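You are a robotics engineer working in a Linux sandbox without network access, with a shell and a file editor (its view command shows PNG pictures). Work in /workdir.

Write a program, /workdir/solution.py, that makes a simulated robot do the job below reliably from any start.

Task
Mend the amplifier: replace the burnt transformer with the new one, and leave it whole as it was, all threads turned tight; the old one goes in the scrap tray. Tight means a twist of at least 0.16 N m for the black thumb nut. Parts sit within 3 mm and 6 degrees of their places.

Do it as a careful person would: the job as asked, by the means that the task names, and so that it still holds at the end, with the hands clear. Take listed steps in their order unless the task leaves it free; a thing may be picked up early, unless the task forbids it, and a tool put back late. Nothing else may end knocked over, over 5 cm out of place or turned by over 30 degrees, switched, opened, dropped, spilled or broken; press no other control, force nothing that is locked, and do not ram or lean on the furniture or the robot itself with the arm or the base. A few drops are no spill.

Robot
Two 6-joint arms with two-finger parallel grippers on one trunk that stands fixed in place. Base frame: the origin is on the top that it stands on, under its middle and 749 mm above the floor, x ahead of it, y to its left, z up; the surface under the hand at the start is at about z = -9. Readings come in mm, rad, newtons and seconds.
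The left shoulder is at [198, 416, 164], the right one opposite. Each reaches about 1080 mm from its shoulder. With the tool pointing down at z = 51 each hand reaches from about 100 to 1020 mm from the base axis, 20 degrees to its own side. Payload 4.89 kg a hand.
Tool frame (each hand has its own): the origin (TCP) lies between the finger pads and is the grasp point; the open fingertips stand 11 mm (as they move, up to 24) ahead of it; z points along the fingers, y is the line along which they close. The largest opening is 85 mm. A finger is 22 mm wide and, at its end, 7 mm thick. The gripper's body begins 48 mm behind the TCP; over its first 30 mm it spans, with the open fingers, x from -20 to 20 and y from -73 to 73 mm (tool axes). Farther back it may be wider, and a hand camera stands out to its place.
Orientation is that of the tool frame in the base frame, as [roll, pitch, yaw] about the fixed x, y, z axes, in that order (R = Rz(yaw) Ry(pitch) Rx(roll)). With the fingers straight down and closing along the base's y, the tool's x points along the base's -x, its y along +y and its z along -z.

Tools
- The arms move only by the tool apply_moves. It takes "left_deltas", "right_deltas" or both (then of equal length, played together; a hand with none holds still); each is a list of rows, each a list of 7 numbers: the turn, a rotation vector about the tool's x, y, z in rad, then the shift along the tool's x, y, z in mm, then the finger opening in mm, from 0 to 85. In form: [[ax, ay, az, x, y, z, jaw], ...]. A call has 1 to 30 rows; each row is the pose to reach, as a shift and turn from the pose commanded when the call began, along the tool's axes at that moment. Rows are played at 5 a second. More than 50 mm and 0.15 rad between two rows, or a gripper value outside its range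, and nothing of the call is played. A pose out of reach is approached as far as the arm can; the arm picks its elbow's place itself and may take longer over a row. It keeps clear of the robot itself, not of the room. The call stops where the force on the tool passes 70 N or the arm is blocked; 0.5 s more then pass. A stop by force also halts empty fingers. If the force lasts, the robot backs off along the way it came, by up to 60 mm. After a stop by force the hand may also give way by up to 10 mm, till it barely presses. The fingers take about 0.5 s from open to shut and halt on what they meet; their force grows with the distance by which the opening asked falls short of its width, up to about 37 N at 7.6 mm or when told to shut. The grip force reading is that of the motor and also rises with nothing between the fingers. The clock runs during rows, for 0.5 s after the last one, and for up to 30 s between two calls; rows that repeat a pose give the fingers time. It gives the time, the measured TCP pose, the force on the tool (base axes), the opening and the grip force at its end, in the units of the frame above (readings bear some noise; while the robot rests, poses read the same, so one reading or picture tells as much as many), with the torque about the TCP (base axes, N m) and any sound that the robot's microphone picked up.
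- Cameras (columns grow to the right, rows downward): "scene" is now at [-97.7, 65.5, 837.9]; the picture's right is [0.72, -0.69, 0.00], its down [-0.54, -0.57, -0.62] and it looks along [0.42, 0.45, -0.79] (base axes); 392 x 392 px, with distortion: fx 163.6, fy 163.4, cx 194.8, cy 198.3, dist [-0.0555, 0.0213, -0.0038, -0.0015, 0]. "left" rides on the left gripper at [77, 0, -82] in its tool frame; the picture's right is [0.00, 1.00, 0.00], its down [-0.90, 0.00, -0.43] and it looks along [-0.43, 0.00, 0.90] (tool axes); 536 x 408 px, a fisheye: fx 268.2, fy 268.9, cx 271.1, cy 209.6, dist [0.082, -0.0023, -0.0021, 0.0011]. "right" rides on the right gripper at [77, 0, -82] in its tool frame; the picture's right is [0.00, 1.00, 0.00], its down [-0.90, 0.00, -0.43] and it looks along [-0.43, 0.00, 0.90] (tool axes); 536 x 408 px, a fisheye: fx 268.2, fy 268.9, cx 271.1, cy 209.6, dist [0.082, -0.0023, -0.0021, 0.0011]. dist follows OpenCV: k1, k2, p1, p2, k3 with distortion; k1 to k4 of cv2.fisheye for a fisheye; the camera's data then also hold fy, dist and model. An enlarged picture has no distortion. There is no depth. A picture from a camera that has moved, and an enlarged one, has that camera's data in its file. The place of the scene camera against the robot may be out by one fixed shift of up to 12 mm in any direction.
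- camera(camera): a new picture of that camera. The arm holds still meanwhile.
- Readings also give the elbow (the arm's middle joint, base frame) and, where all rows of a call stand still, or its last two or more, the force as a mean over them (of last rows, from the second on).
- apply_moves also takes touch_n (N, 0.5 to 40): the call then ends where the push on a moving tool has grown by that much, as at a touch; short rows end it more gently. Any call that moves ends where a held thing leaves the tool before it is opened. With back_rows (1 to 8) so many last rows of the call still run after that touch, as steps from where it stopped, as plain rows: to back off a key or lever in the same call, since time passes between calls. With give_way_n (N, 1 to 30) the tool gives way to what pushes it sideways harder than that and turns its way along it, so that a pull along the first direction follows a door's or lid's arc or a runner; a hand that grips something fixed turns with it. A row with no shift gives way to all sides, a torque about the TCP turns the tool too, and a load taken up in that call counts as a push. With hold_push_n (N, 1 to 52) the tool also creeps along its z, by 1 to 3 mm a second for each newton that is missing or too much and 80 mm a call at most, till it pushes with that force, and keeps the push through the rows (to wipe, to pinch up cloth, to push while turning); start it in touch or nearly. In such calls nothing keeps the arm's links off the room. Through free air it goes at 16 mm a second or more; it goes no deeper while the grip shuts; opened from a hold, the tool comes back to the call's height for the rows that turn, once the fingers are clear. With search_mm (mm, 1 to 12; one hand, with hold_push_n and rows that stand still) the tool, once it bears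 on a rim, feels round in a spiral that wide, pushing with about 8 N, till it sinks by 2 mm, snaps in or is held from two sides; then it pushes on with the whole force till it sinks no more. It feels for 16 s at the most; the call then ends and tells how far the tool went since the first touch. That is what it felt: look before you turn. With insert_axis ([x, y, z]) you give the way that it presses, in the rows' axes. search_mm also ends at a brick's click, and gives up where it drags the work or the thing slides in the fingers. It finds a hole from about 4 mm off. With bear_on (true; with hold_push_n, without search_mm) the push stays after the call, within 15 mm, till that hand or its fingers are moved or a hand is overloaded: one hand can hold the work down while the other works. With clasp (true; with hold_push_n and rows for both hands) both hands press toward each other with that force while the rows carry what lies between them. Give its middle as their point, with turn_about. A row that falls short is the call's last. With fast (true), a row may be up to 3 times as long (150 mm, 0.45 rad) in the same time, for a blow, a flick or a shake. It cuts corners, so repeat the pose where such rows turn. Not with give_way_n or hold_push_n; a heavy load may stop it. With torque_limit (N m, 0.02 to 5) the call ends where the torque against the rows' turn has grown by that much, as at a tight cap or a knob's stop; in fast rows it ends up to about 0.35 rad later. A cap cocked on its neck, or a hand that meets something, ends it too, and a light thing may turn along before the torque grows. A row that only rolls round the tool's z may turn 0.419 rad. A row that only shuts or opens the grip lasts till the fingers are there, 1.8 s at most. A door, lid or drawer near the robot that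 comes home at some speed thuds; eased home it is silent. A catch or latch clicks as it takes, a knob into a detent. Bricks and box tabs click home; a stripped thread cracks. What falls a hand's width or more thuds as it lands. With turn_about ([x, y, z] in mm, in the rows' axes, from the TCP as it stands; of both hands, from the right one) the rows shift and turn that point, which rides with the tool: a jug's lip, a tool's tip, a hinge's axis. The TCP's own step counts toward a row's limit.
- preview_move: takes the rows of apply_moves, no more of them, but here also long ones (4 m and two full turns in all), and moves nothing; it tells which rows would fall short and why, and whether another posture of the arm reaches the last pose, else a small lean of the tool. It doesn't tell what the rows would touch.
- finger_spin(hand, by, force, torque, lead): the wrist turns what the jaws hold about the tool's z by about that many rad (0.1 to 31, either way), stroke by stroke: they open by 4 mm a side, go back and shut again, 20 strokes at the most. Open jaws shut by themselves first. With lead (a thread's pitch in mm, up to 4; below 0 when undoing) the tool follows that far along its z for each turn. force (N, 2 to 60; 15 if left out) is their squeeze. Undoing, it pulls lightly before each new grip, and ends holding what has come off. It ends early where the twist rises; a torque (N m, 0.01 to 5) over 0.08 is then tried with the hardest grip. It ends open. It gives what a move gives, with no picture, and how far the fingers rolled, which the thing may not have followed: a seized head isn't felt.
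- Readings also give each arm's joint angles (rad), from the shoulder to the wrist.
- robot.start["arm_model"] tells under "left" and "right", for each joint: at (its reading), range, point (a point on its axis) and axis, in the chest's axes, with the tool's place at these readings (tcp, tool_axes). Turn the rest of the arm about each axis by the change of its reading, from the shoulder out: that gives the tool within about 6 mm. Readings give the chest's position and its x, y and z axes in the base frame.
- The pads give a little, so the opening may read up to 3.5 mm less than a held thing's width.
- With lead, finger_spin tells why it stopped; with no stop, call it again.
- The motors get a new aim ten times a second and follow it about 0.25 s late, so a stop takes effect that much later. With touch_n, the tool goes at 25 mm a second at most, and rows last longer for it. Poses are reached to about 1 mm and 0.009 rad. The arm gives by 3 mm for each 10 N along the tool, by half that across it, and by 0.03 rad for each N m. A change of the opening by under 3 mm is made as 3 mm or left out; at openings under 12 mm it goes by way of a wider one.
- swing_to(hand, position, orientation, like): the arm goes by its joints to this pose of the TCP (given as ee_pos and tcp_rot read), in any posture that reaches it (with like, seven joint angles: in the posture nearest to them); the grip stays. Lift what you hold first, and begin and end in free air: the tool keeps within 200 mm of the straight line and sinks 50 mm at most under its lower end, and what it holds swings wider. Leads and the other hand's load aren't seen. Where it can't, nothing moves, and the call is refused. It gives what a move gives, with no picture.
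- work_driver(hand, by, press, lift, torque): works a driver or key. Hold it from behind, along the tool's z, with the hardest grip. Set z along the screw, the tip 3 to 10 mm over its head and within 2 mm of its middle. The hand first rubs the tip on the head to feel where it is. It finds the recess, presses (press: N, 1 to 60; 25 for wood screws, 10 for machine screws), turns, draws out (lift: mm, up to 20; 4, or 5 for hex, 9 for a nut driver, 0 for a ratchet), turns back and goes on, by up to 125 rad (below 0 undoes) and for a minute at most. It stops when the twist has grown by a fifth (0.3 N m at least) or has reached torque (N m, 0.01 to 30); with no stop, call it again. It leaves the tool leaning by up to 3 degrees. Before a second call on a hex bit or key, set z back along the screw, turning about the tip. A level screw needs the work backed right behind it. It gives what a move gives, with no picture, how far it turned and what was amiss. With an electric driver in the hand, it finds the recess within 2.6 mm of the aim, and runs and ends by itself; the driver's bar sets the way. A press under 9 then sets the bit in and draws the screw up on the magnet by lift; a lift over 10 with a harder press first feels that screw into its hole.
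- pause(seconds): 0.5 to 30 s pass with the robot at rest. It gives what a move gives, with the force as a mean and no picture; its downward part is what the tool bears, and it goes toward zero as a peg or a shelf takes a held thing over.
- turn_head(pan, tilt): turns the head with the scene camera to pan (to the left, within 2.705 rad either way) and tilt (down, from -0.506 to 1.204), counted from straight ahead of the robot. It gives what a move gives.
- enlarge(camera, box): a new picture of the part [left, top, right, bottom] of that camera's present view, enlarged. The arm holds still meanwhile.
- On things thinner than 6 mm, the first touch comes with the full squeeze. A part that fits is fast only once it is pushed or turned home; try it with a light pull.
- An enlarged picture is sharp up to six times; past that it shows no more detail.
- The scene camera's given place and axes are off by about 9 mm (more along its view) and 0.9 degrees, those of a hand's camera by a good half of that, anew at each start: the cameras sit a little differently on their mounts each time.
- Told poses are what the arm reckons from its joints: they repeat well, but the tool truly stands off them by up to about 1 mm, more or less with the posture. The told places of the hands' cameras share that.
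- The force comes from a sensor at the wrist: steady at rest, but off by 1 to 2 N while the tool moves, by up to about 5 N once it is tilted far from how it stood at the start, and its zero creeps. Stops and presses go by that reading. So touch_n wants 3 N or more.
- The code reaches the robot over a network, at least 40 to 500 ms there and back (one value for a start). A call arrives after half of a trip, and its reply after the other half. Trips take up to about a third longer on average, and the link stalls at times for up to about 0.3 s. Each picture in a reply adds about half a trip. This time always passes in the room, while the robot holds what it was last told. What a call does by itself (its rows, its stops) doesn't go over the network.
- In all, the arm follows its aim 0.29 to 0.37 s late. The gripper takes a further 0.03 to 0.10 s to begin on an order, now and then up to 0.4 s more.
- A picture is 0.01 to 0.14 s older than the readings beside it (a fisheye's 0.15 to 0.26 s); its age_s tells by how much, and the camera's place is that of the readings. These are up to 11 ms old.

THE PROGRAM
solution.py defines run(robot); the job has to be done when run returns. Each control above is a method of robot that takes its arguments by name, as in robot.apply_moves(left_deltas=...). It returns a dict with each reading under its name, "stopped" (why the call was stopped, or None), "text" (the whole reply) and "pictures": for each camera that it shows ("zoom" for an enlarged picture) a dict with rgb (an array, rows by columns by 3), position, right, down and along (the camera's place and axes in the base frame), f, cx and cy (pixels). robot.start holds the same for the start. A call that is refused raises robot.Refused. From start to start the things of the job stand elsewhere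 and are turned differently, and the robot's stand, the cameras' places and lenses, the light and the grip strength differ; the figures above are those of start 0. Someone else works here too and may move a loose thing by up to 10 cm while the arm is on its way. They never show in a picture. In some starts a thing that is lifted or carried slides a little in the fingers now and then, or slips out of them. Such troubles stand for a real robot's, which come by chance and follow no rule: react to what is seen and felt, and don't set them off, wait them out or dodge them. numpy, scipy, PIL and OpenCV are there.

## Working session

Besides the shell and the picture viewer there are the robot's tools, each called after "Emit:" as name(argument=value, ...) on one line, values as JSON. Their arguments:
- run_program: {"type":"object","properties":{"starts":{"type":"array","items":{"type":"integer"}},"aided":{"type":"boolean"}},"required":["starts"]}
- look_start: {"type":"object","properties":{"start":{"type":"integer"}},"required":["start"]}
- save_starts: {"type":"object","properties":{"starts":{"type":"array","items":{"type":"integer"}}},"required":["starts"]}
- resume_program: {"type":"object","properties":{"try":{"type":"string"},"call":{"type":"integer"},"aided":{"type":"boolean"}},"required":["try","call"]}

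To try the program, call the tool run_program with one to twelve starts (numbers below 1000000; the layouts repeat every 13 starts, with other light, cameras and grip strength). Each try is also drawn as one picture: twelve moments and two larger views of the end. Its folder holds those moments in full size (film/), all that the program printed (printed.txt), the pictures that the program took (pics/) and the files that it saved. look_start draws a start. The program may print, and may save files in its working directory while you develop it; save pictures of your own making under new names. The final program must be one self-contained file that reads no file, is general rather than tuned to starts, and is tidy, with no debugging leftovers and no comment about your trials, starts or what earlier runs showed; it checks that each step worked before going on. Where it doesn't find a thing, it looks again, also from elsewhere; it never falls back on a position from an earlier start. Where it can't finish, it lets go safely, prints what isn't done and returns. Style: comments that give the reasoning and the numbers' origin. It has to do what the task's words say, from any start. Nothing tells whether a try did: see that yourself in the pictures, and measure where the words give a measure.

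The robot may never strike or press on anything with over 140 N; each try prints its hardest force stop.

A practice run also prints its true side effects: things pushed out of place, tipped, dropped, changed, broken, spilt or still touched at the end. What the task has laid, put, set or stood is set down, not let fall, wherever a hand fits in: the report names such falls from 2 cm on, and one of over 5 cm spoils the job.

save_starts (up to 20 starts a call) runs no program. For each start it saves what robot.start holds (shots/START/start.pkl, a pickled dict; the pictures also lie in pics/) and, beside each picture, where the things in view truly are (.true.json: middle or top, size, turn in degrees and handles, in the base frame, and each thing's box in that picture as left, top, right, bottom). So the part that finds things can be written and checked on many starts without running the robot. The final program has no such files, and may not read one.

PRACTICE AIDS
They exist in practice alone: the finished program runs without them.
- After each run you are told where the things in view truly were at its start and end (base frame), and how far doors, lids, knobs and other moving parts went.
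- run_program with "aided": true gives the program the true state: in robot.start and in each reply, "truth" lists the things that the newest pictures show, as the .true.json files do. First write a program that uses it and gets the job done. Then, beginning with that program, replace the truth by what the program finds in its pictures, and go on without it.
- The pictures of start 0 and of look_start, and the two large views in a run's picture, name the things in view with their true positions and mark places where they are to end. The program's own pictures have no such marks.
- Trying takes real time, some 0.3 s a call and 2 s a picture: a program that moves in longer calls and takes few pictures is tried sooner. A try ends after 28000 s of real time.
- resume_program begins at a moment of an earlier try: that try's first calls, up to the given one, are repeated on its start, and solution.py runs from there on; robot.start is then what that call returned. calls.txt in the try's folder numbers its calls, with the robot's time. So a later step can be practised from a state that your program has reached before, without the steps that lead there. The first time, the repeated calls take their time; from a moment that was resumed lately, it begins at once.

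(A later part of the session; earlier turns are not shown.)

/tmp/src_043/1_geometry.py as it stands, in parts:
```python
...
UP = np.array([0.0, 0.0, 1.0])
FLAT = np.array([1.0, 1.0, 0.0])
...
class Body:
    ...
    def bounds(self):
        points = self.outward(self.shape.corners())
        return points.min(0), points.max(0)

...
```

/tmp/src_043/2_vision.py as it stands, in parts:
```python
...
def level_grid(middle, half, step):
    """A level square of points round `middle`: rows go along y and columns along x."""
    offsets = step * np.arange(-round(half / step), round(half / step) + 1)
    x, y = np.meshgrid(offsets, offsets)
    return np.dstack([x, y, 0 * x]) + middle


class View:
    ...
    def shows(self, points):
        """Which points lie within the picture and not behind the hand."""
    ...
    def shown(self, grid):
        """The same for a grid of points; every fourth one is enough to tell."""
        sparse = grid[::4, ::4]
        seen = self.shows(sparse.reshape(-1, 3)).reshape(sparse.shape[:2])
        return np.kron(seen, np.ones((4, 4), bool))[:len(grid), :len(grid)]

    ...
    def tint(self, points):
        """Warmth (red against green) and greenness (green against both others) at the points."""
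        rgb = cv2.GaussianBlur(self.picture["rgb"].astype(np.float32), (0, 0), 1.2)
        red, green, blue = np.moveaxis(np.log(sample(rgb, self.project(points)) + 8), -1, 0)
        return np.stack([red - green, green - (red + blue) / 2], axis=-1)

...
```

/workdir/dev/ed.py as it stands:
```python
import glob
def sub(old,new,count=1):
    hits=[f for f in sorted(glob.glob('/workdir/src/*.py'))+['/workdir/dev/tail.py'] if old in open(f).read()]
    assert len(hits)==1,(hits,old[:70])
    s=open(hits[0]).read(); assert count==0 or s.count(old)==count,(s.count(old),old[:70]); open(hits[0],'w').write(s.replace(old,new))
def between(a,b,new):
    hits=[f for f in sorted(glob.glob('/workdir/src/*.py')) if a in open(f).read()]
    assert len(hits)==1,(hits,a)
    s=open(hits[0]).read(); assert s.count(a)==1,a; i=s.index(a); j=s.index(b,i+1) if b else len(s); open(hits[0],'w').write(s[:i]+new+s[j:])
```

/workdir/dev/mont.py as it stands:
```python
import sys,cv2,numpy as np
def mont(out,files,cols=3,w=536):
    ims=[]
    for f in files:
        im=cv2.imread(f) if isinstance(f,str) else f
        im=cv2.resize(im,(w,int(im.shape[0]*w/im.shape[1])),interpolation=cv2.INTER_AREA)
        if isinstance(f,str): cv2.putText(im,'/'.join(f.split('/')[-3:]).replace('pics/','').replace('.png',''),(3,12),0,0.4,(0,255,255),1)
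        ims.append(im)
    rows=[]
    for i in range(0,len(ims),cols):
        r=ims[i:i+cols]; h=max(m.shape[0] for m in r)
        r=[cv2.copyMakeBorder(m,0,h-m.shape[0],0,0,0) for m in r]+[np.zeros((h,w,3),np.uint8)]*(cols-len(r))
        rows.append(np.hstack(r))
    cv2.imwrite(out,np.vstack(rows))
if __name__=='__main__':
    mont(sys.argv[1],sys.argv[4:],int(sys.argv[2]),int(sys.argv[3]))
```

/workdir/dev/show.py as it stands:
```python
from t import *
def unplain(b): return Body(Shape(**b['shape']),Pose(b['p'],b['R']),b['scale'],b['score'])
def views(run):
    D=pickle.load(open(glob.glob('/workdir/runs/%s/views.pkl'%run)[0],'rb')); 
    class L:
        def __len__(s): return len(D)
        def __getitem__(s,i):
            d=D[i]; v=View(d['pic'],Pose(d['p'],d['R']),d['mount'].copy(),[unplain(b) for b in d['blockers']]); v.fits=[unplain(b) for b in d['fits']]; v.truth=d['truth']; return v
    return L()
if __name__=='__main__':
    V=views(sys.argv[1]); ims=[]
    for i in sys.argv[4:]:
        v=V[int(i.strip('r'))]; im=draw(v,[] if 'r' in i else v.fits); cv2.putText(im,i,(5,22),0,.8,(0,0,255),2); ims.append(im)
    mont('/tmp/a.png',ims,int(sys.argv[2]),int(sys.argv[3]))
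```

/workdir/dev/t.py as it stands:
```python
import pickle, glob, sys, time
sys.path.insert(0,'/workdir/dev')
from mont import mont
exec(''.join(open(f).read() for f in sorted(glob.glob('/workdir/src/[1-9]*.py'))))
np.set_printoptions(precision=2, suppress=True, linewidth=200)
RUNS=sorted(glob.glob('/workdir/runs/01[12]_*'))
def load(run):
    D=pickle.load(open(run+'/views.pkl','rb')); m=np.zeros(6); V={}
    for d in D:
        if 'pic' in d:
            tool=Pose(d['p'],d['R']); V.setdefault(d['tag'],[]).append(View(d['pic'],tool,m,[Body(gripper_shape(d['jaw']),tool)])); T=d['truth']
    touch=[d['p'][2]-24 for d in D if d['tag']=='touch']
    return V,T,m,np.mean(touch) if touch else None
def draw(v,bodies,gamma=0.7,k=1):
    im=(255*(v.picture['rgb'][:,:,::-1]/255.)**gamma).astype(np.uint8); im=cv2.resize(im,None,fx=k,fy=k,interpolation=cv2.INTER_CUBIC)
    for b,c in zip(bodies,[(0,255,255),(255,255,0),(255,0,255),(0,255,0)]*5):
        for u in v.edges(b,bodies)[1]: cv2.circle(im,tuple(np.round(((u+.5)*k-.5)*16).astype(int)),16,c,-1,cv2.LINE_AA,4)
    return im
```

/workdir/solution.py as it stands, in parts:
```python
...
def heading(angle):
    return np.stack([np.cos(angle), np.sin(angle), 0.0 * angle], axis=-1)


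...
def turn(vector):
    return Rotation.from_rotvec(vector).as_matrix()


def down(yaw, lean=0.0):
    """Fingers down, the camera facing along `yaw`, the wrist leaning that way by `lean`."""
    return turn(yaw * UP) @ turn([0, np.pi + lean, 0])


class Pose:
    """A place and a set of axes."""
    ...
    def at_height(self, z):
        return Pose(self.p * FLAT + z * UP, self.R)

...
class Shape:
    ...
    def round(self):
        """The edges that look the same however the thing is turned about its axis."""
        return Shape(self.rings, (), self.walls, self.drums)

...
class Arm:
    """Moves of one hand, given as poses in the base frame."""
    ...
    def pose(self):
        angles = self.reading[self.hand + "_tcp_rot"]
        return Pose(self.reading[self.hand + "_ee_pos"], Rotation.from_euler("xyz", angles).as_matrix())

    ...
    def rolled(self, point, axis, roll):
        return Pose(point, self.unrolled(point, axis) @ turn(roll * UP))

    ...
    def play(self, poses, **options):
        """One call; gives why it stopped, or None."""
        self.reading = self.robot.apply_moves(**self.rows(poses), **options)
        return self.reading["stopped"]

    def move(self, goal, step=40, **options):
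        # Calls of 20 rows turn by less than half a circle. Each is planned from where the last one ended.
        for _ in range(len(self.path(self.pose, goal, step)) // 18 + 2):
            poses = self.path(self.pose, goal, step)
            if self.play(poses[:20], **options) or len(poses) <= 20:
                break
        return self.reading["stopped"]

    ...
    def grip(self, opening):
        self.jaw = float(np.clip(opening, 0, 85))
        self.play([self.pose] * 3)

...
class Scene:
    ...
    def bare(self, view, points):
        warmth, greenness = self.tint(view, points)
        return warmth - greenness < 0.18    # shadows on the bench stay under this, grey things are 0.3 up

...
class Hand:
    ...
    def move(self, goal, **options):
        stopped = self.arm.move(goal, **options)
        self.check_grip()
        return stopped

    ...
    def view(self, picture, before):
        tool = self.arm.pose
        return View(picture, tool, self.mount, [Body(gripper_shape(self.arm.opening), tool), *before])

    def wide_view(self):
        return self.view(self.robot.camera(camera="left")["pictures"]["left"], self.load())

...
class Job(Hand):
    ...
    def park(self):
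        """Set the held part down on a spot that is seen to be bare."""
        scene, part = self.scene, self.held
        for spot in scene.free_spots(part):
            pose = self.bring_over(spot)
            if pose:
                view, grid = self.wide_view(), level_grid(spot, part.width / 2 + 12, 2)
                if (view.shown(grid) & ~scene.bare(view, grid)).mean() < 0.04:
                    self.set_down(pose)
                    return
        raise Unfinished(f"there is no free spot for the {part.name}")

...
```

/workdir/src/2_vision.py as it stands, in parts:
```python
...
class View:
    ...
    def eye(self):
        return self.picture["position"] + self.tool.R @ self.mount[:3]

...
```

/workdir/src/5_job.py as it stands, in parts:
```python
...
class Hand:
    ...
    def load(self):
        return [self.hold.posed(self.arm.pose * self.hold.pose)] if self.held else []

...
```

View /tmp/a.png

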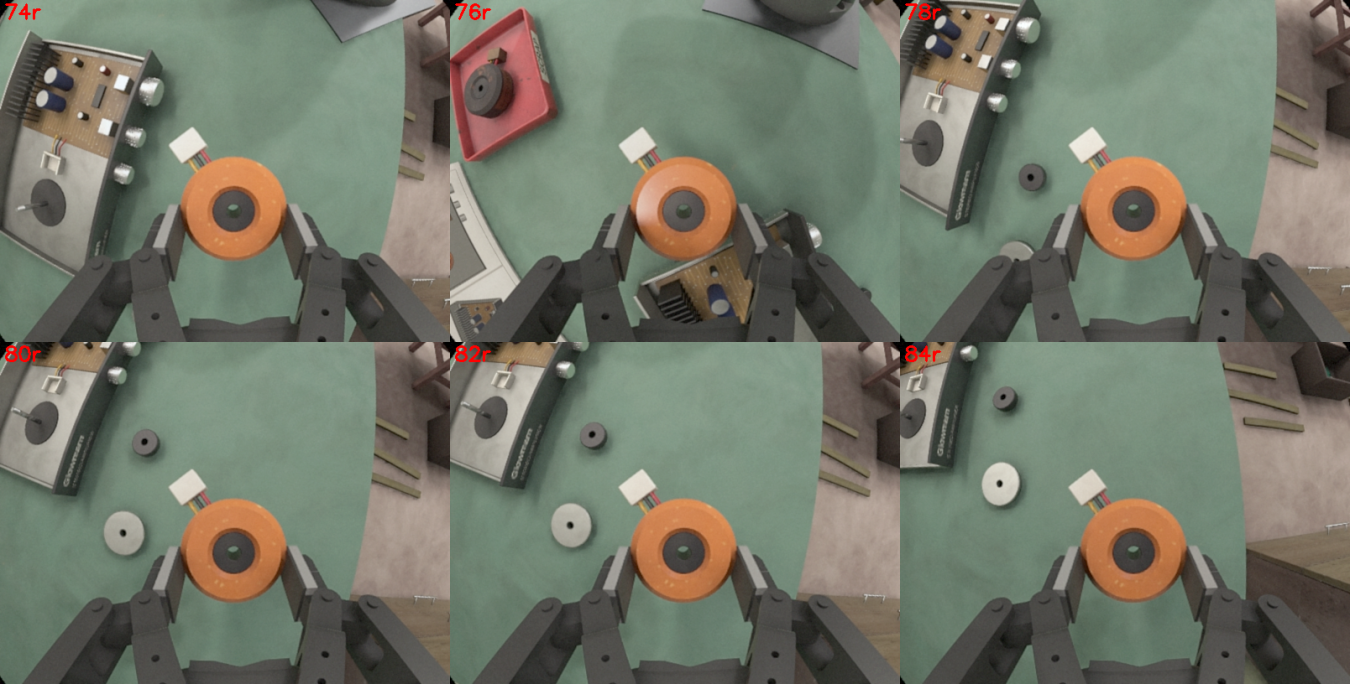

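```bash
cd /workdir && ./py - <<'E'
from show import *
V=views('043_start173'); ims=[]
for i,xy in ((74,(342,591.8)),(78,(349.9,663.8)),(80,(397.9,719.8))):
    v=V[i]; load=v.blockers[1]; lo,hi=load.bounds(); spot=(lo+hi)/2*FLAT-2*UP
    g=level_grid(spot,55.7/2+12,2); t=v.tint(g); sh=v.shown(g); t-=np.median(t[sh],0); nb=(t[...,0]-t[...,1])>=0.18
    ex=v.shows(g.reshape(-1,3)).reshape(sh.shape)
    er=cv2.erode(ex.astype(np.uint8),None)>0
    print(i,(sh&nb).mean(),(ex&nb).mean(),(er&nb).mean())
E
```

```text
74 0.0362879238548483 0.0 0.0
78 0.03985722784057109 0.0 0.0
80 0.039262343842950624 0.0 0.0
```

```bash
cd /workdir && ./py - <<'E'
from ed import *
sub('''                view, grid = self.wide_view(), level_grid(spot, part.width / 2 + 12, 2)
                if (view.shown(grid) & ~scene.bare(view, grid)).mean() < 0.04:
''','''                view, points = self.wide_view(), level_grid(spot, part.width / 2 + 12, 2).reshape(-1, 3)
                if (view.shows(points) & ~scene.bare(view, points)).mean() < 0.04:
''')
E
./py dev/lint.py; cp -r src /tmp/src_044; ./build final; cp solution.py /tmp/final_044.py
```

```text
undefined names {}
undefined attrs {}
unused defs ['run']
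unused globals []
long lines []
1748 solution.py
```

Emit:
run_program(starts=[300,301,302,303,304,305,306,307,308,309,310,311])

```text
start 300: the program ran to its end; ended at 857 s after 382 calls; force stops 0; side effects: none; picture: runs/044_start300/film.png
truly, at the start (base frame, mm): amplifier chassis middle [527.0, 436.0, 22.0], turned -116.0 degrees; new transformer middle [425.0, 289.0, 10.0], turned 139.0 degrees; clamp disc middle [556.0, 478.0, 36.0], turned -116.0 degrees; black thumb nut middle [556.0, 478.0, 47.0], turned -116.0 degrees; burnt transformer middle [552.0, 468.0, 19.0], turned -116.0 degrees; scrap tray top [206.0, 94.0, 1.0], turned 62.0 degrees; amplifier leaflet middle [583.0, 80.0, 127.0], turned -132.0 degrees; scrap tray middle [206.0, 94.0, 10.0], turned -118.0 degrees
truly, at the end (base frame, mm): amplifier chassis middle [527.0, 436.0, 22.0], turned -116.0 degrees; new transformer middle [552.0, 469.0, 19.0], turned -116.0 degrees; clamp disc middle [556.0, 478.0, 36.0], turned -113.0 degrees; black thumb nut middle [556.0, 478.0, 47.0], turned -172.0 degrees; burnt transformer middle [204.0, 96.0, 14.0], turned 135.0 degrees; scrap tray top [206.0, 94.0, 1.0], turned 62.0 degrees; scrap tray middle [206.0, 94.0, 10.0], turned -118.0 degrees; amplifier leaflet middle [583.0, 80.0, 127.0], turned -132.0 degrees
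The amplifier is mended and the burnt transformer is in the scrap tray.

start 301: the program ran to its end; ended at 996 s after 540 calls; force stops 0; side effects: none; picture: runs/044_start301/film.png
truly, at the start (base frame, mm): amplifier chassis middle [286.0, 495.0, 23.0], turned -72.0 degrees; new transformer middle [179.0, 273.0, 11.0], turned 28.0 degrees; clamp disc middle [277.0, 548.0, 39.0], turned -72.0 degrees; black thumb nut middle [277.0, 548.0, 50.0], turned -72.0 degrees; burnt transformer middle [281.0, 537.0, 21.0], turned -72.0 degrees; scrap tray top [169.0, 104.0, 1.0], turned 90.0 degrees; amplifier leaflet middle [552.0, 371.0, 129.0], turned -93.0 degrees; scrap tray middle [169.0, 104.0, 9.0], turned -90.0 degrees
truly, at the end (base frame, mm): amplifier chassis middle [285.0, 494.0, 23.0], turned -71.0 degrees; new transformer middle [278.0, 536.0, 21.0], turned -71.0 degrees; burnt transformer middle [168.0, 111.0, 15.0], turned 158.0 degrees; scrap tray top [169.0, 104.0, 1.0], turned 90.0 degrees; scrap tray middle [169.0, 104.0, 9.0], turned -90.0 degrees; dimmer switch middle [242.0, -465.0, 26.0], turned -80.0 degrees; blue battery middle [242.0, -540.0, 15.0], turned -84.0 degrees
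The amplifier is mended and the burnt transformer is in the scrap tray.

start 302: the program ran to its end; ended at 837 s after 416 calls; force stops 0; side effects: none; picture: runs/044_start302/film.png
truly, at the start (base frame, mm): amplifier chassis middle [202.0, 623.0, 25.0], turned -84.0 degrees; new transformer middle [454.0, 556.0, 12.0], turned 124.0 degrees; clamp disc middle [205.0, 680.0, 41.0], turned -84.0 degrees; black thumb nut middle [205.0, 680.0, 54.0], turned 29.0 degrees; burnt transformer middle [206.0, 668.0, 22.0], turned -84.0 degrees; scrap tray top [152.0, 202.0, 2.0], turned 96.0 degrees; scrap tray middle [152.0, 202.0, 10.0], turned -84.0 degrees; amplifier leaflet middle [614.0, 334.0, 127.0], turned -96.0 degrees
truly, at the end (base frame, mm): amplifier chassis middle [201.0, 623.0, 25.0], turned -84.0 degrees; new transformer middle [205.0, 668.0, 22.0], turned -84.0 degrees; clamp disc middle [204.0, 679.0, 41.0], turned -99.0 degrees; black thumb nut middle [204.0, 680.0, 53.0], turned 84.0 degrees; burnt transformer middle [149.0, 206.0, 16.0], turned 150.0 degrees; scrap tray top [152.0, 202.0, 2.0], turned 96.0 degrees; scrap tray middle [152.0, 202.0, 10.0], turned -84.0 degrees; dimmer switch middle [251.0, -394.0, 26.0], turned -85.0 degrees; blue battery middle [245.0, -469.0, 15.0], turned -89.0 degrees; lantern deck middle [366.0, -514.0, 17.0], turned -80.0 degrees; blue battery middle [239.0, -539.0, 15.0], turned 77.0 degrees
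The amplifier is mended and the burnt transformer is in the scrap tray.

start 303: the program ran to its end; ended at 893 s after 377 calls; force stops 0; side effects: none; picture: runs/044_start303/film.png
truly, at the start (base frame, mm): amplifier chassis middle [475.0, 475.0, 24.0], turned -139.0 degrees; new transformer middle [397.0, 250.0, 11.0], turned -98.0 degrees; clamp disc middle [522.0, 504.0, 39.0], turned -139.0 degrees; black thumb nut middle [522.0, 504.0, 50.0], turned -139.0 degrees; burnt transformer middle [513.0, 497.0, 21.0], turned -139.0 degrees; scrap tray top [287.0, 124.0, 1.0], turned 37.0 degrees; amplifier leaflet middle [589.0, 164.0, 123.0], turned -134.0 degrees; scrap tray middle [287.0, 124.0, 9.0], turned -143.0 degrees
truly, at the end (base frame, mm): amplifier chassis middle [475.0, 475.0, 24.0], turned -139.0 degrees; new transformer middle [513.0, 497.0, 21.0], turned -139.0 degrees; clamp disc middle [521.0, 504.0, 39.0], turned -130.0 degrees; black thumb nut middle [521.0, 504.0, 50.0], turned 60.0 degrees; burnt transformer middle [287.0, 126.0, 15.0], turned 150.0 degrees; scrap tray top [287.0, 124.0, 1.0], turned 37.0 degrees; scrap tray middle [287.0, 124.0, 9.0], turned -143.0 degrees; amplifier leaflet middle [589.0, 164.0, 123.0], turned -134.0 degrees
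The amplifier is mended and the burnt transformer is in the scrap tray.

start 304: the program ran to its end; ended at 896 s after 501 calls; force stops 0; side effects: none; picture: runs/044_start304/film.png
truly, at the start (base frame, mm): amplifier chassis middle [458.0, 522.0, 25.0], turned -87.0 degrees; new transformer middle [229.0, 356.0, 12.0], turned -88.0 degrees; clamp disc middle [464.0, 579.0, 41.0], turned -87.0 degrees; black thumb nut middle [464.0, 579.0, 54.0], turned 94.0 degrees; burnt transformer middle [465.0, 568.0, 22.0], turned -87.0 degrees; scrap tray top [282.0, 122.0, 2.0], turned -135.0 degrees; amplifier leaflet middle [591.0, 167.0, 127.0], turned -134.0 degrees; scrap tray middle [282.0, 122.0, 10.0], turned 45.0 degrees
truly, at the end (base frame, mm): amplifier chassis middle [457.0, 522.0, 25.0], turned -87.0 degrees; new transformer middle [464.0, 567.0, 22.0], turned -86.0 degrees; clamp disc middle [462.0, 578.0, 41.0], turned -116.0 degrees; black thumb nut middle [463.0, 579.0, 53.0], turned 154.0 degrees; burnt transformer middle [283.0, 119.0, 16.0], turned -165.0 degrees; scrap tray top [282.0, 122.0, 2.0], turned -135.0 degrees; scrap tray middle [282.0, 122.0, 10.0], turned 45.0 degrees; amplifier leaflet middle [591.0, 167.0, 127.0], turned -134.0 degrees
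The amplifier is mended and the burnt transformer is in the scrap tray.

start 305: the program ran to its end; ended at 847 s after 383 calls; force stops 0; side effects: none; picture: runs/044_start305/film.png
truly, at the start (base frame, mm): amplifier chassis middle [293.0, 590.0, 18.0], turned -145.0 degrees; new transformer middle [286.0, 331.0, 5.0], turned 111.0 degrees; clamp disc middle [342.0, 615.0, 33.0], turned -145.0 degrees; black thumb nut middle [342.0, 615.0, 45.0], turned 13.0 degrees; burnt transformer middle [333.0, 608.0, 15.0], turned -145.0 degrees; scrap tray top [258.0, 160.0, -5.0], turned 88.0 degrees; amplifier leaflet middle [562.0, 297.0, 119.0], turned -84.0 degrees; scrap tray middle [258.0, 160.0, 4.0], turned -92.0 degrees
truly, at the end (base frame, mm): amplifier chassis middle [294.0, 590.0, 18.0], turned -146.0 degrees; new transformer middle [334.0, 608.0, 15.0], turned -145.0 degrees; clamp disc middle [343.0, 613.0, 33.0], turned -139.0 degrees; burnt transformer middle [258.0, 164.0, 9.0], turned 150.0 degrees; scrap tray top [258.0, 160.0, -5.0], turned 88.0 degrees; scrap tray middle [258.0, 160.0, 4.0], turned -92.0 degrees; amplifier leaflet middle [562.0, 297.0, 119.0], turned -84.0 degrees; dimmer switch middle [206.0, -442.0, 17.0], turned -86.0 degrees; blue battery middle [198.0, -517.0, 8.0], turned -90.0 degrees
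The amplifier is mended and the burnt transformer is in the scrap tray.

start 306: the program ran to its end; ended at 867 s after 408 calls; force stops 0; side effects: none; picture: runs/044_start306/film.png
truly, at the start (base frame, mm): amplifier chassis middle [484.0, 511.0, 25.0], turned 163.0 degrees; new transformer middle [383.0, 280.0, 12.0], turned -46.0 degrees; clamp disc middle [536.0, 486.0, 42.0], turned 163.0 degrees; black thumb nut middle [536.0, 486.0, 55.0], turned 24.0 degrees; burnt transformer middle [525.0, 489.0, 23.0], turned 163.0 degrees; scrap tray top [246.0, 80.0, 2.0], turned 24.0 degrees; amplifier leaflet middle [641.0, 166.0, 123.0], turned -137.0 degrees; scrap tray middle [246.0, 80.0, 10.0], turned -156.0 degrees
truly, at the end (base frame, mm): amplifier chassis middle [484.0, 511.0, 25.0], turned 163.0 degrees; new transformer middle [526.0, 489.0, 23.0], turned 163.0 degrees; clamp disc middle [537.0, 485.0, 42.0], turned 158.0 degrees; black thumb nut middle [536.0, 485.0, 54.0], turned 121.0 degrees; burnt transformer middle [244.0, 81.0, 16.0], turned 135.0 degrees; scrap tray top [246.0, 80.0, 2.0], turned 24.0 degrees; scrap tray middle [246.0, 80.0, 10.0], turned -156.0 degrees; amplifier leaflet middle [641.0, 166.0, 123.0], turned -137.0 degrees
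The amplifier is mended and the burnt transformer is in the scrap tray.

start 307: the program ran to its end; ended at 937 s after 434 calls; force stops 0; side effects: none; picture: runs/044_start307/film.png
truly, at the start (base frame, mm): amplifier chassis middle [195.0, 685.0, 22.0], turned -34.0 degrees; new transformer middle [225.0, 444.0, 9.0], turned -74.0 degrees; clamp disc middle [153.0, 723.0, 38.0], turned -34.0 degrees; black thumb nut middle [153.0, 723.0, 51.0], turned 157.0 degrees; burnt transformer middle [163.0, 717.0, 19.0], turned -34.0 degrees; scrap tray top [279.0, 284.0, -1.0], turned 96.0 degrees; scrap tray middle [279.0, 284.0, 7.0], turned -84.0 degrees; amplifier leaflet middle [568.0, 523.0, 125.0], turned -86.0 degrees
truly, at the end (base frame, mm): amplifier chassis middle [194.0, 683.0, 22.0], turned -33.0 degrees; new transformer middle [162.0, 714.0, 19.0], turned -32.0 degrees; clamp disc middle [152.0, 720.0, 38.0], turned -43.0 degrees; burnt transformer middle [277.0, 284.0, 13.0], turned -179.0 degrees; scrap tray top [279.0, 284.0, -1.0], turned 96.0 degrees; scrap tray middle [279.0, 284.0, 7.0], turned -84.0 degrees; dimmer switch middle [261.0, -388.0, 21.0], turned -81.0 degrees; amplifier leaflet middle [568.0, 523.0, 125.0], turned -86.0 degrees; blue battery middle [260.0, -463.0, 12.0], turned -85.0 degrees; lantern deck middle [384.0, -500.0, 11.0], turned -76.0 degrees; blue battery middle [259.0, -533.0, 12.0], turned 81.0 degrees
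The amplifier is mended and the burnt transformer is in the scrap tray.

start 308: the program ran to its end; ended at 844 s after 461 calls; force stops 0; side effects: none; picture: runs/044_start308/film.png
truly, at the start (base frame, mm): amplifier chassis middle [236.0, 675.0, 20.0], turned -138.0 degrees; new transformer middle [235.0, 473.0, 8.0], turned -23.0 degrees; clamp disc middle [279.0, 703.0, 34.0], turned -138.0 degrees; black thumb nut middle [279.0, 703.0, 45.0], turned -138.0 degrees; burnt transformer middle [271.0, 696.0, 17.0], turned -138.0 degrees; scrap tray top [255.0, 270.0, -1.0], turned 94.0 degrees; lantern deck middle [281.0, -490.0, 13.0], turned -81.0 degrees; dimmer switch middle [169.0, -367.0, 23.0], turned -86.0 degrees
truly, at the end (base frame, mm): amplifier chassis middle [237.0, 674.0, 20.0], turned -138.0 degrees; new transformer middle [273.0, 695.0, 17.0], turned -138.0 degrees; clamp disc middle [281.0, 702.0, 34.0], turned -130.0 degrees; black thumb nut middle [280.0, 702.0, 45.0], turned 151.0 degrees; burnt transformer middle [254.0, 270.0, 12.0], turned 179.0 degrees; scrap tray top [255.0, 270.0, -1.0], turned 94.0 degrees; scrap tray middle [255.0, 270.0, 6.0], turned -86.0 degrees; amplifier leaflet middle [497.0, 342.0, 123.0], turned -85.0 degrees; dimmer switch middle [169.0, -367.0, 23.0], turned -86.0 degrees; blue battery middle [161.0, -442.0, 12.0], turned -90.0 degrees; lantern deck middle [281.0, -490.0, 13.0], turned -81.0 degrees; blue battery middle [153.0, -511.0, 12.0], turned 76.0 degrees
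The amplifier is mended and the burnt transformer is in the scrap tray.

start 309: the program ran to its end; ended at 905 s after 461 calls; force stops 0; side effects: none; picture: runs/044_start309/film.png
truly, at the start (base frame, mm): amplifier chassis middle [463.0, 462.0, 22.0], turned -96.0 degrees; new transformer middle [239.0, 350.0, 9.0], turned -179.0 degrees; clamp disc middle [478.0, 517.0, 38.0], turned -96.0 degrees; black thumb nut middle [478.0, 517.0, 51.0], turned -25.0 degrees; burnt transformer middle [477.0, 505.0, 19.0], turned -96.0 degrees; scrap tray top [212.0, 72.0, -2.0], turned 18.0 degrees; amplifier leaflet middle [620.0, 153.0, 134.0], turned -127.0 degrees; scrap tray middle [212.0, 72.0, 6.0], turned -162.0 degrees
truly, at the end (base frame, mm): amplifier chassis middle [463.0, 462.0, 22.0], turned -96.0 degrees; new transformer middle [475.0, 506.0, 19.0], turned -95.0 degrees; clamp disc middle [477.0, 517.0, 38.0], turned -89.0 degrees; black thumb nut middle [477.0, 517.0, 49.0], turned 150.0 degrees; burnt transformer middle [209.0, 73.0, 13.0], turned 135.0 degrees; scrap tray top [212.0, 72.0, -2.0], turned 18.0 degrees; scrap tray middle [212.0, 72.0, 6.0], turned -162.0 degrees; amplifier leaflet middle [620.0, 153.0, 134.0], turned -127.0 degrees
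The amplifier is mended and the burnt transformer is in the scrap tray.

start 310: the program ran to its end; ended at 982 s after 457 calls; force stops 0; side effects: none; picture: runs/044_start310/film.png
truly, at the start (base frame, mm): amplifier chassis middle [243.0, 598.0, 22.0], turned -36.0 degrees; new transformer middle [301.0, 396.0, 10.0], turned -11.0 degrees; clamp disc middle [206.0, 635.0, 37.0], turned -36.0 degrees; black thumb nut middle [206.0, 635.0, 48.0], turned -36.0 degrees; burnt transformer middle [215.0, 629.0, 20.0], turned -36.0 degrees; scrap tray top [125.0, 244.0, 1.0], turned -153.0 degrees
truly, at the end (base frame, mm): amplifier chassis middle [241.0, 598.0, 22.0], turned -35.0 degrees; new transformer middle [212.0, 628.0, 20.0], turned -35.0 degrees; clamp disc middle [204.0, 633.0, 37.0], turned -17.0 degrees; black thumb nut middle [204.0, 634.0, 48.0], turned -32.0 degrees; burnt transformer middle [124.0, 241.0, 14.0], turned -165.0 degrees; scrap tray top [125.0, 244.0, 1.0], turned -153.0 degrees; scrap tray middle [125.0, 244.0, 9.0], turned 27.0 degrees; dimmer switch middle [254.0, -525.0, 26.0], turned -78.0 degrees; amplifier leaflet middle [527.0, 431.0, 120.0], turned -92.0 degrees
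The amplifier is mended and the burnt transformer is in the scrap tray.

start 311: the program ran to its end; ended at 804 s after 383 calls; force stops 0; side effects: none; picture: runs/044_start311/film.png
truly, at the start (base frame, mm): amplifier chassis middle [310.0, 690.0, 16.0], turned -96.0 degrees; new transformer middle [302.0, 469.0, 4.0], turned -47.0 degrees; clamp disc middle [324.0, 741.0, 31.0], turned -96.0 degrees; black thumb nut middle [324.0, 741.0, 43.0], turned -74.0 degrees; burnt transformer middle [322.0, 730.0, 14.0], turned -96.0 degrees; scrap tray top [225.0, 199.0, -5.0], turned 90.0 degrees; scrap tray middle [225.0, 199.0, 3.0], turned -90.0 degrees
truly, at the end (base frame, mm): amplifier chassis middle [309.0, 690.0, 16.0], turned -96.0 degrees; new transformer middle [321.0, 731.0, 14.0], turned -96.0 degrees; burnt transformer middle [225.0, 202.0, 8.0], turned 150.0 degrees; scrap tray top [225.0, 199.0, -5.0], turned 90.0 degrees; scrap tray middle [225.0, 199.0, 3.0], turned -90.0 degrees; dimmer switch middle [316.0, -378.0, 17.0], turned -77.0 degrees; blue battery middle [320.0, -453.0, 8.0], turned -81.0 degrees; blue battery middle [325.0, -523.0, 8.0], turned 85.0 degrees; lantern deck middle [447.0, -480.0, 9.0], turned -72.0 degrees
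The amplifier is mended and the burnt transformer is in the scrap tray.
```

```bash
cd /workdir && ./py - <<'E'
from t import *
ims=[]
for s in range(300,312):
    fs=sorted(glob.glob('/workdir/runs/044_start%d/pics/*_zoom.png'%s)); w=len(glob.glob('/workdir/runs/044_start%d/pics/*_left.png'%s))
    print(s,len(fs),w,end=' | ')
    im=cv2.resize(cv2.imread(fs[-3]),(400,400)); cv2.putText(im,str(s),(5,32),0,1.1,(0,0,255),3); ims.append(im)
mont('/tmp/a.png',ims,6,240)
E
```

```text
300 63 11 | 301 80 18 | 302 70 12 | 303 62 11 | 304 73 14 | 305 63 11 | 306 67 12 | 307 69 16 | 308 68 12 | 309 78 13 | 310 70 12 | 311 62 11 | 
```

View /tmp/a.png

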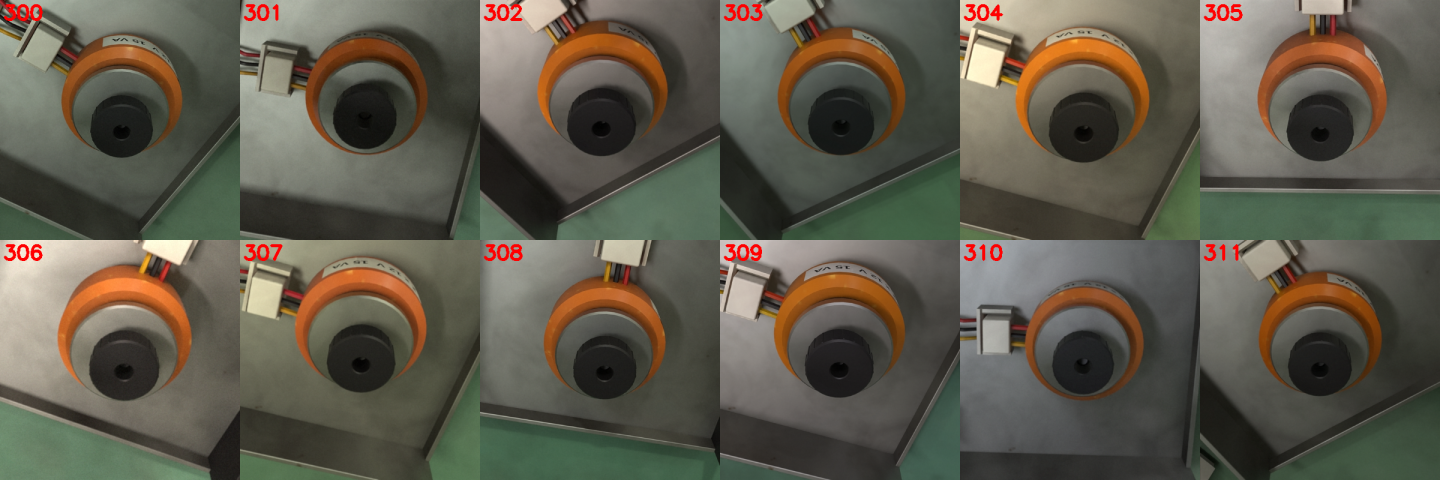

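```bash
cd /workdir && ./py - <<'E'
from t import *
import json
ims=[]
for s in range(300,312):
    fs=sorted(glob.glob('/workdir/runs/044_start%d/pics/*_zoom.png'%s))
    z=[json.load(open(f[:-3]+'json'))['position'][2] for f in fs]
    ev=[i for i in range(15,len(fs)) if z[i]>330 and max(z[i-3:i])<330]
    print(s,ev,end=' | ')
    for i in ev:
        for k in (i-4,i-3,i-2,i):
            im=cv2.resize(cv2.imread(fs[k]),(300,300)); cv2.putText(im,'%d:%d'%(s,k),(5,32),0,1.2,(0,0,255),3); ims.append(im)
mont('/tmp/a.png',ims,8,170)
E
```

```text
300 [] | 301 [] | 302 [52] | 303 [] | 304 [] | 305 [] | 306 [] | 307 [] | 308 [] | 309 [61] | 310 [] | 311 [] | 
```

View /tmp/a.png

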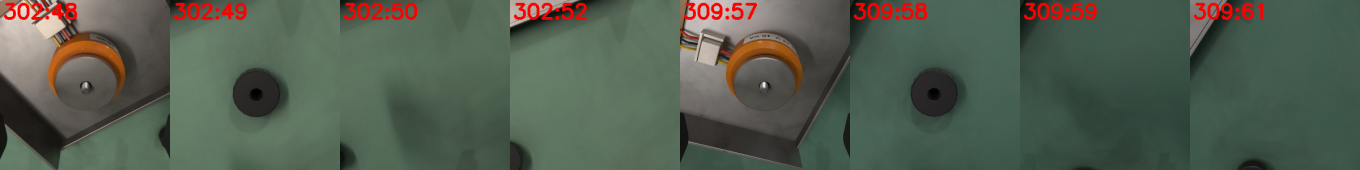

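```bash
cd /workdir && ./py - <<'E'
from t import *
ims=[]
for s,a in ((301,24),(301,36),(304,24),(307,24),(310,18),(310,44)):
    fs=sorted(glob.glob('/workdir/runs/044_start%d/pics/*_zoom.png'%s))
    for k in range(a,a+12):
        im=cv2.resize(cv2.imread(fs[k]),(300,300)); cv2.putText(im,'%d:%d'%(s,k),(5,36),0,1.3,(0,0,255),3); ims.append(im)
mont('/tmp/a.png',ims,12,125)
E
```

```text
(no output)
```

View /tmp/a.png

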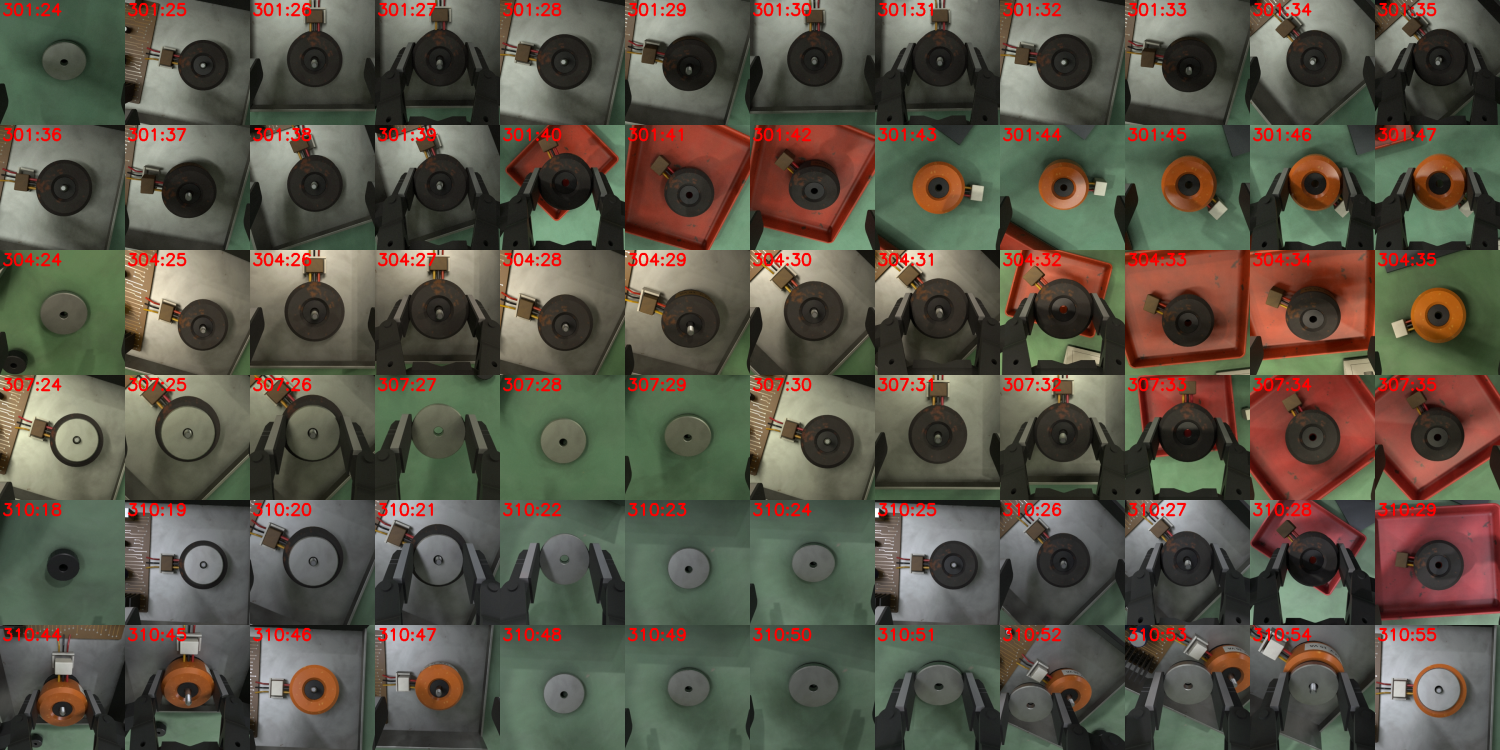

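```bash
cd /workdir && cat > /tmp/probe.py <<'E'
def run(robot):
    arm = Arm(robot, "left")
    def look():
        return {t['name']: t for t in robot.camera(camera="left").get("truth", []) if 'centre' in t}
    arm.move(arm.pose.at_height(310))
    arm.move(Pose(arm.base + 340 * heading(0.4) + 310 * UP, down(0.4, 0.15)))
    T = look()
    print([(k, t['centre'], t['tilt']) for k, t in T.items() if k.split()[-1] in ('nut', 'disc', 'leaflet')])
    nut = T['black thumb nut']
    tool = arm.rolled(np.array([*nut['centre'][:2], nut['foot_top_z'][0] + 26.5]), -UP, 0)
    arm.move(tool + 50 * UP); arm.grip(38); arm.move(tool, step=5, touch_n=8); arm.move(tool); arm.grip(16)
    before = look()['black thumb nut']['yaw']; t0 = arm.reading['left_torque'][2]
    for k in range(14):
        p = arm.pose
        arm.play([Pose(p.p, p.R @ turn(0.006 * UP))] * 2)
        twist = arm.reading['left_torque'][2] - t0
        if abs(twist) > 0.17: break
    print('twist', round(twist, 2), 'after', k + 1, 'steps; nut yaw', before, '->', look()['black thumb nut']['yaw'])
    raise SystemExit("probe only")
E
cat src/[123]*.py /tmp/probe.py > solution.py
./py - <<'E'
for s,k in ((301,27),(301,31),(301,35),(304,27),(303,27)):
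    L=[l.split() for l in open('/workdir/runs/044_start%d/calls.txt'%s)]
    i=[n for n,l in enumerate(L) if l[3]=='enlarge'][k]
    print(s,L[i][0],[(round(float(b[1])-float(a[1]),1),b[3][:3]) for a,b in zip(L[i:i+5],L[i+1:i+6])])
E
```

```text
301 187 [(2.9, 'app'), (0.4, 'pre'), (1.1, 'app'), (1.4, 'app'), (3.0, 'app')]
301 217 [(3.1, 'app'), (1.3, 'app'), (3.0, 'app'), (1.0, 'app'), (1.1, 'pau')]
301 247 [(2.7, 'app'), (0.4, 'pre'), (1.3, 'app'), (1.3, 'app'), (1.8, 'app')]
304 186 [(2.6, 'app'), (1.3, 'app'), (2.7, 'app'), (1.0, 'app'), (1.0, 'pau')]
303 182 [(1.9, 'cam'), (5.2, 'app'), (1.8, 'app'), (2.1, 'app'), (1.8, 'app')]
```

Emit:
resume_program(try="044_start301", call=540, aided=true)

```text
start 301: the program crashed; ended at 1014 s after 12 calls; force stops 0; side effects: wa nut is still touched; picture: runs/045_start301/film.png
truly, at the start (base frame, mm): amplifier chassis middle [286.0, 495.0, 23.0], turned -72.0 degrees; new transformer middle [179.0, 273.0, 11.0], turned 28.0 degrees; clamp disc middle [277.0, 548.0, 39.0], turned -72.0 degrees; black thumb nut middle [277.0, 548.0, 50.0], turned -72.0 degrees; burnt transformer middle [281.0, 537.0, 21.0], turned -72.0 degrees; scrap tray top [169.0, 104.0, 1.0], turned 90.0 degrees; amplifier leaflet middle [552.0, 371.0, 129.0], turned -93.0 degrees; scrap tray middle [169.0, 104.0, 9.0], turned -90.0 degrees
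truly, at the end (base frame, mm): amplifier chassis middle [285.0, 494.0, 23.0], turned -71.0 degrees; new transformer middle [278.0, 536.0, 21.0], turned -71.0 degrees; clamp disc middle [275.0, 547.0, 38.0], turned -57.0 degrees; black thumb nut middle [275.0, 546.0, 50.0], turned 145.0 degrees; burnt transformer middle [168.0, 111.0, 15.0], turned 158.0 degrees; scrap tray top [169.0, 104.0, 1.0], turned 90.0 degrees; amplifier leaflet middle [552.0, 371.0, 129.0], turned -93.0 degrees; dimmer switch middle [242.0, -465.0, 26.0], turned -80.0 degrees; blue battery middle [242.0, -540.0, 15.0], turned -84.0 degrees
[('clamp disc', [275.0, 547.0, 38.0], 0), ('black thumb nut', [275.0, 546.0, 50.0], 0), ('amplifier leaflet', [552.0, 371.0, 129.0], 0)]
twist 0.37 after 2 steps; nut yaw 146.0 -> 145.0
probe only
```

Emit:
resume_program(try="044_start311", call=383, aided=true)

```text
start 311: the program crashed; ended at 828 s after 16 calls; force stops 0; side effects: wa nut is still touched; picture: runs/046_start311/film.png
truly, at the start (base frame, mm): amplifier chassis middle [310.0, 690.0, 16.0], turned -96.0 degrees; new transformer middle [302.0, 469.0, 4.0], turned -47.0 degrees; clamp disc middle [324.0, 741.0, 31.0], turned -96.0 degrees; black thumb nut middle [324.0, 741.0, 43.0], turned -74.0 degrees; burnt transformer middle [322.0, 730.0, 14.0], turned -96.0 degrees; scrap tray top [225.0, 199.0, -5.0], turned 90.0 degrees; scrap tray middle [225.0, 199.0, 3.0], turned -90.0 degrees
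truly, at the end (base frame, mm): amplifier chassis middle [309.0, 690.0, 16.0], turned -96.0 degrees; new transformer middle [321.0, 731.0, 14.0], turned -96.0 degrees; clamp disc middle [322.0, 741.0, 31.0], turned -87.0 degrees; black thumb nut middle [322.0, 742.0, 42.0], turned 138.0 degrees; burnt transformer middle [225.0, 202.0, 8.0], turned 150.0 degrees; scrap tray top [225.0, 199.0, -5.0], turned 90.0 degrees; amplifier leaflet middle [543.0, 560.0, 131.0], turned -88.0 degrees; dimmer switch middle [316.0, -378.0, 17.0], turned -77.0 degrees; blue battery middle [320.0, -453.0, 8.0], turned -81.0 degrees; blue battery middle [325.0, -523.0, 8.0], turned 85.0 degrees; lantern deck middle [447.0, -480.0, 9.0], turned -72.0 degrees
[('clamp disc', [322.0, 741.0, 31.0], 0), ('black thumb nut', [322.0, 742.0, 42.0], 0), ('amplifier leaflet', [543.0, 560.0, 131.0], 0)]
twist 0.18 after 6 steps; nut yaw 138.0 -> 138.0
probe only
```

```bash
cd /workdir && cp /tmp/final_044.py solution.py && cmp solution.py runs/044_start300/solution.py && echo "final restored"
```

```text
final restored
```

```bash
cd /workdir && cat > solution.py <<'E'
def run(robot):
    print(robot.start["stopped"], robot.start["left_ee_pos"], robot.start["left_ft_force"], robot.start["left_grip_width"])
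    raise SystemExit("probe only")
E
./py - <<'E'
from t import *
ims=[]
for s,a in ((307,10),(310,56)):
    fs=sorted(glob.glob('/workdir/runs/044_start%d/pics/*_zoom.png'%s))
    for k in range(a,a+12):
        im=cv2.resize(cv2.imread(fs[k]),(300,300)); cv2.putText(im,'%d:%d'%(s,k),(5,36),0,1.3,(0,0,255),3); ims.append(im)
mont('/tmp/a.png',ims,12,115)
E
```

```text
(no output)
```

Emit:
resume_program(try="044_start301", call=190, aided=true)

```text
start 301: the program crashed; ended at 429 s after 0 calls; force stops 0; side effects: none; picture: runs/047_start301/film.png
truly, at the start (base frame, mm): amplifier chassis middle [286.0, 495.0, 23.0], turned -72.0 degrees; new transformer middle [179.0, 273.0, 11.0], turned 28.0 degrees; clamp disc middle [277.0, 548.0, 39.0], turned -72.0 degrees; black thumb nut middle [277.0, 548.0, 50.0], turned -72.0 degrees; burnt transformer middle [281.0, 537.0, 21.0], turned -72.0 degrees; scrap tray top [169.0, 104.0, 1.0], turned 90.0 degrees; amplifier leaflet middle [552.0, 371.0, 129.0], turned -93.0 degrees; scrap tray middle [169.0, 104.0, 9.0], turned -90.0 degrees
truly, at the end (base frame, mm): amplifier chassis middle [286.0, 494.0, 23.0], turned -71.0 degrees; new transformer middle [179.0, 273.0, 11.0], turned 28.0 degrees; clamp disc middle [398.0, 652.0, 2.0], turned -75.0 degrees; black thumb nut middle [278.0, 677.0, 4.0], turned 51.0 degrees; burnt transformer middle [280.0, 537.0, 24.0], turned -72.0 degrees; scrap tray top [169.0, 104.0, 1.0], turned 90.0 degrees; amplifier leaflet middle [552.0, 371.0, 129.0], turned -93.0 degrees; dimmer switch middle [242.0, -465.0, 26.0], turned -80.0 degrees; blue battery middle [242.0, -540.0, 15.0], turned -84.0 degrees
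stopped in row 1 (left hand): the held thing left the tool; the commanded pose is now the measured one [276.7, 550.0, 96.2] [0.2, 0.7, 0.3] 47.1
probe only
```

```bash
cd /workdir && cp /tmp/final_044.py solution.py && cmp solution.py runs/044_start311/solution.py && echo "final restored" && grep -ciE "truth|probe|INJECT|imwrite|pickle" solution.py
```

```text
final restored
0
```

View /tmp/a.png

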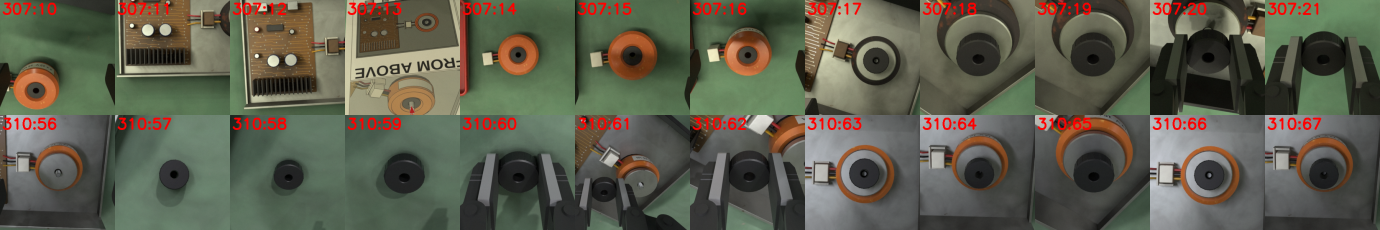

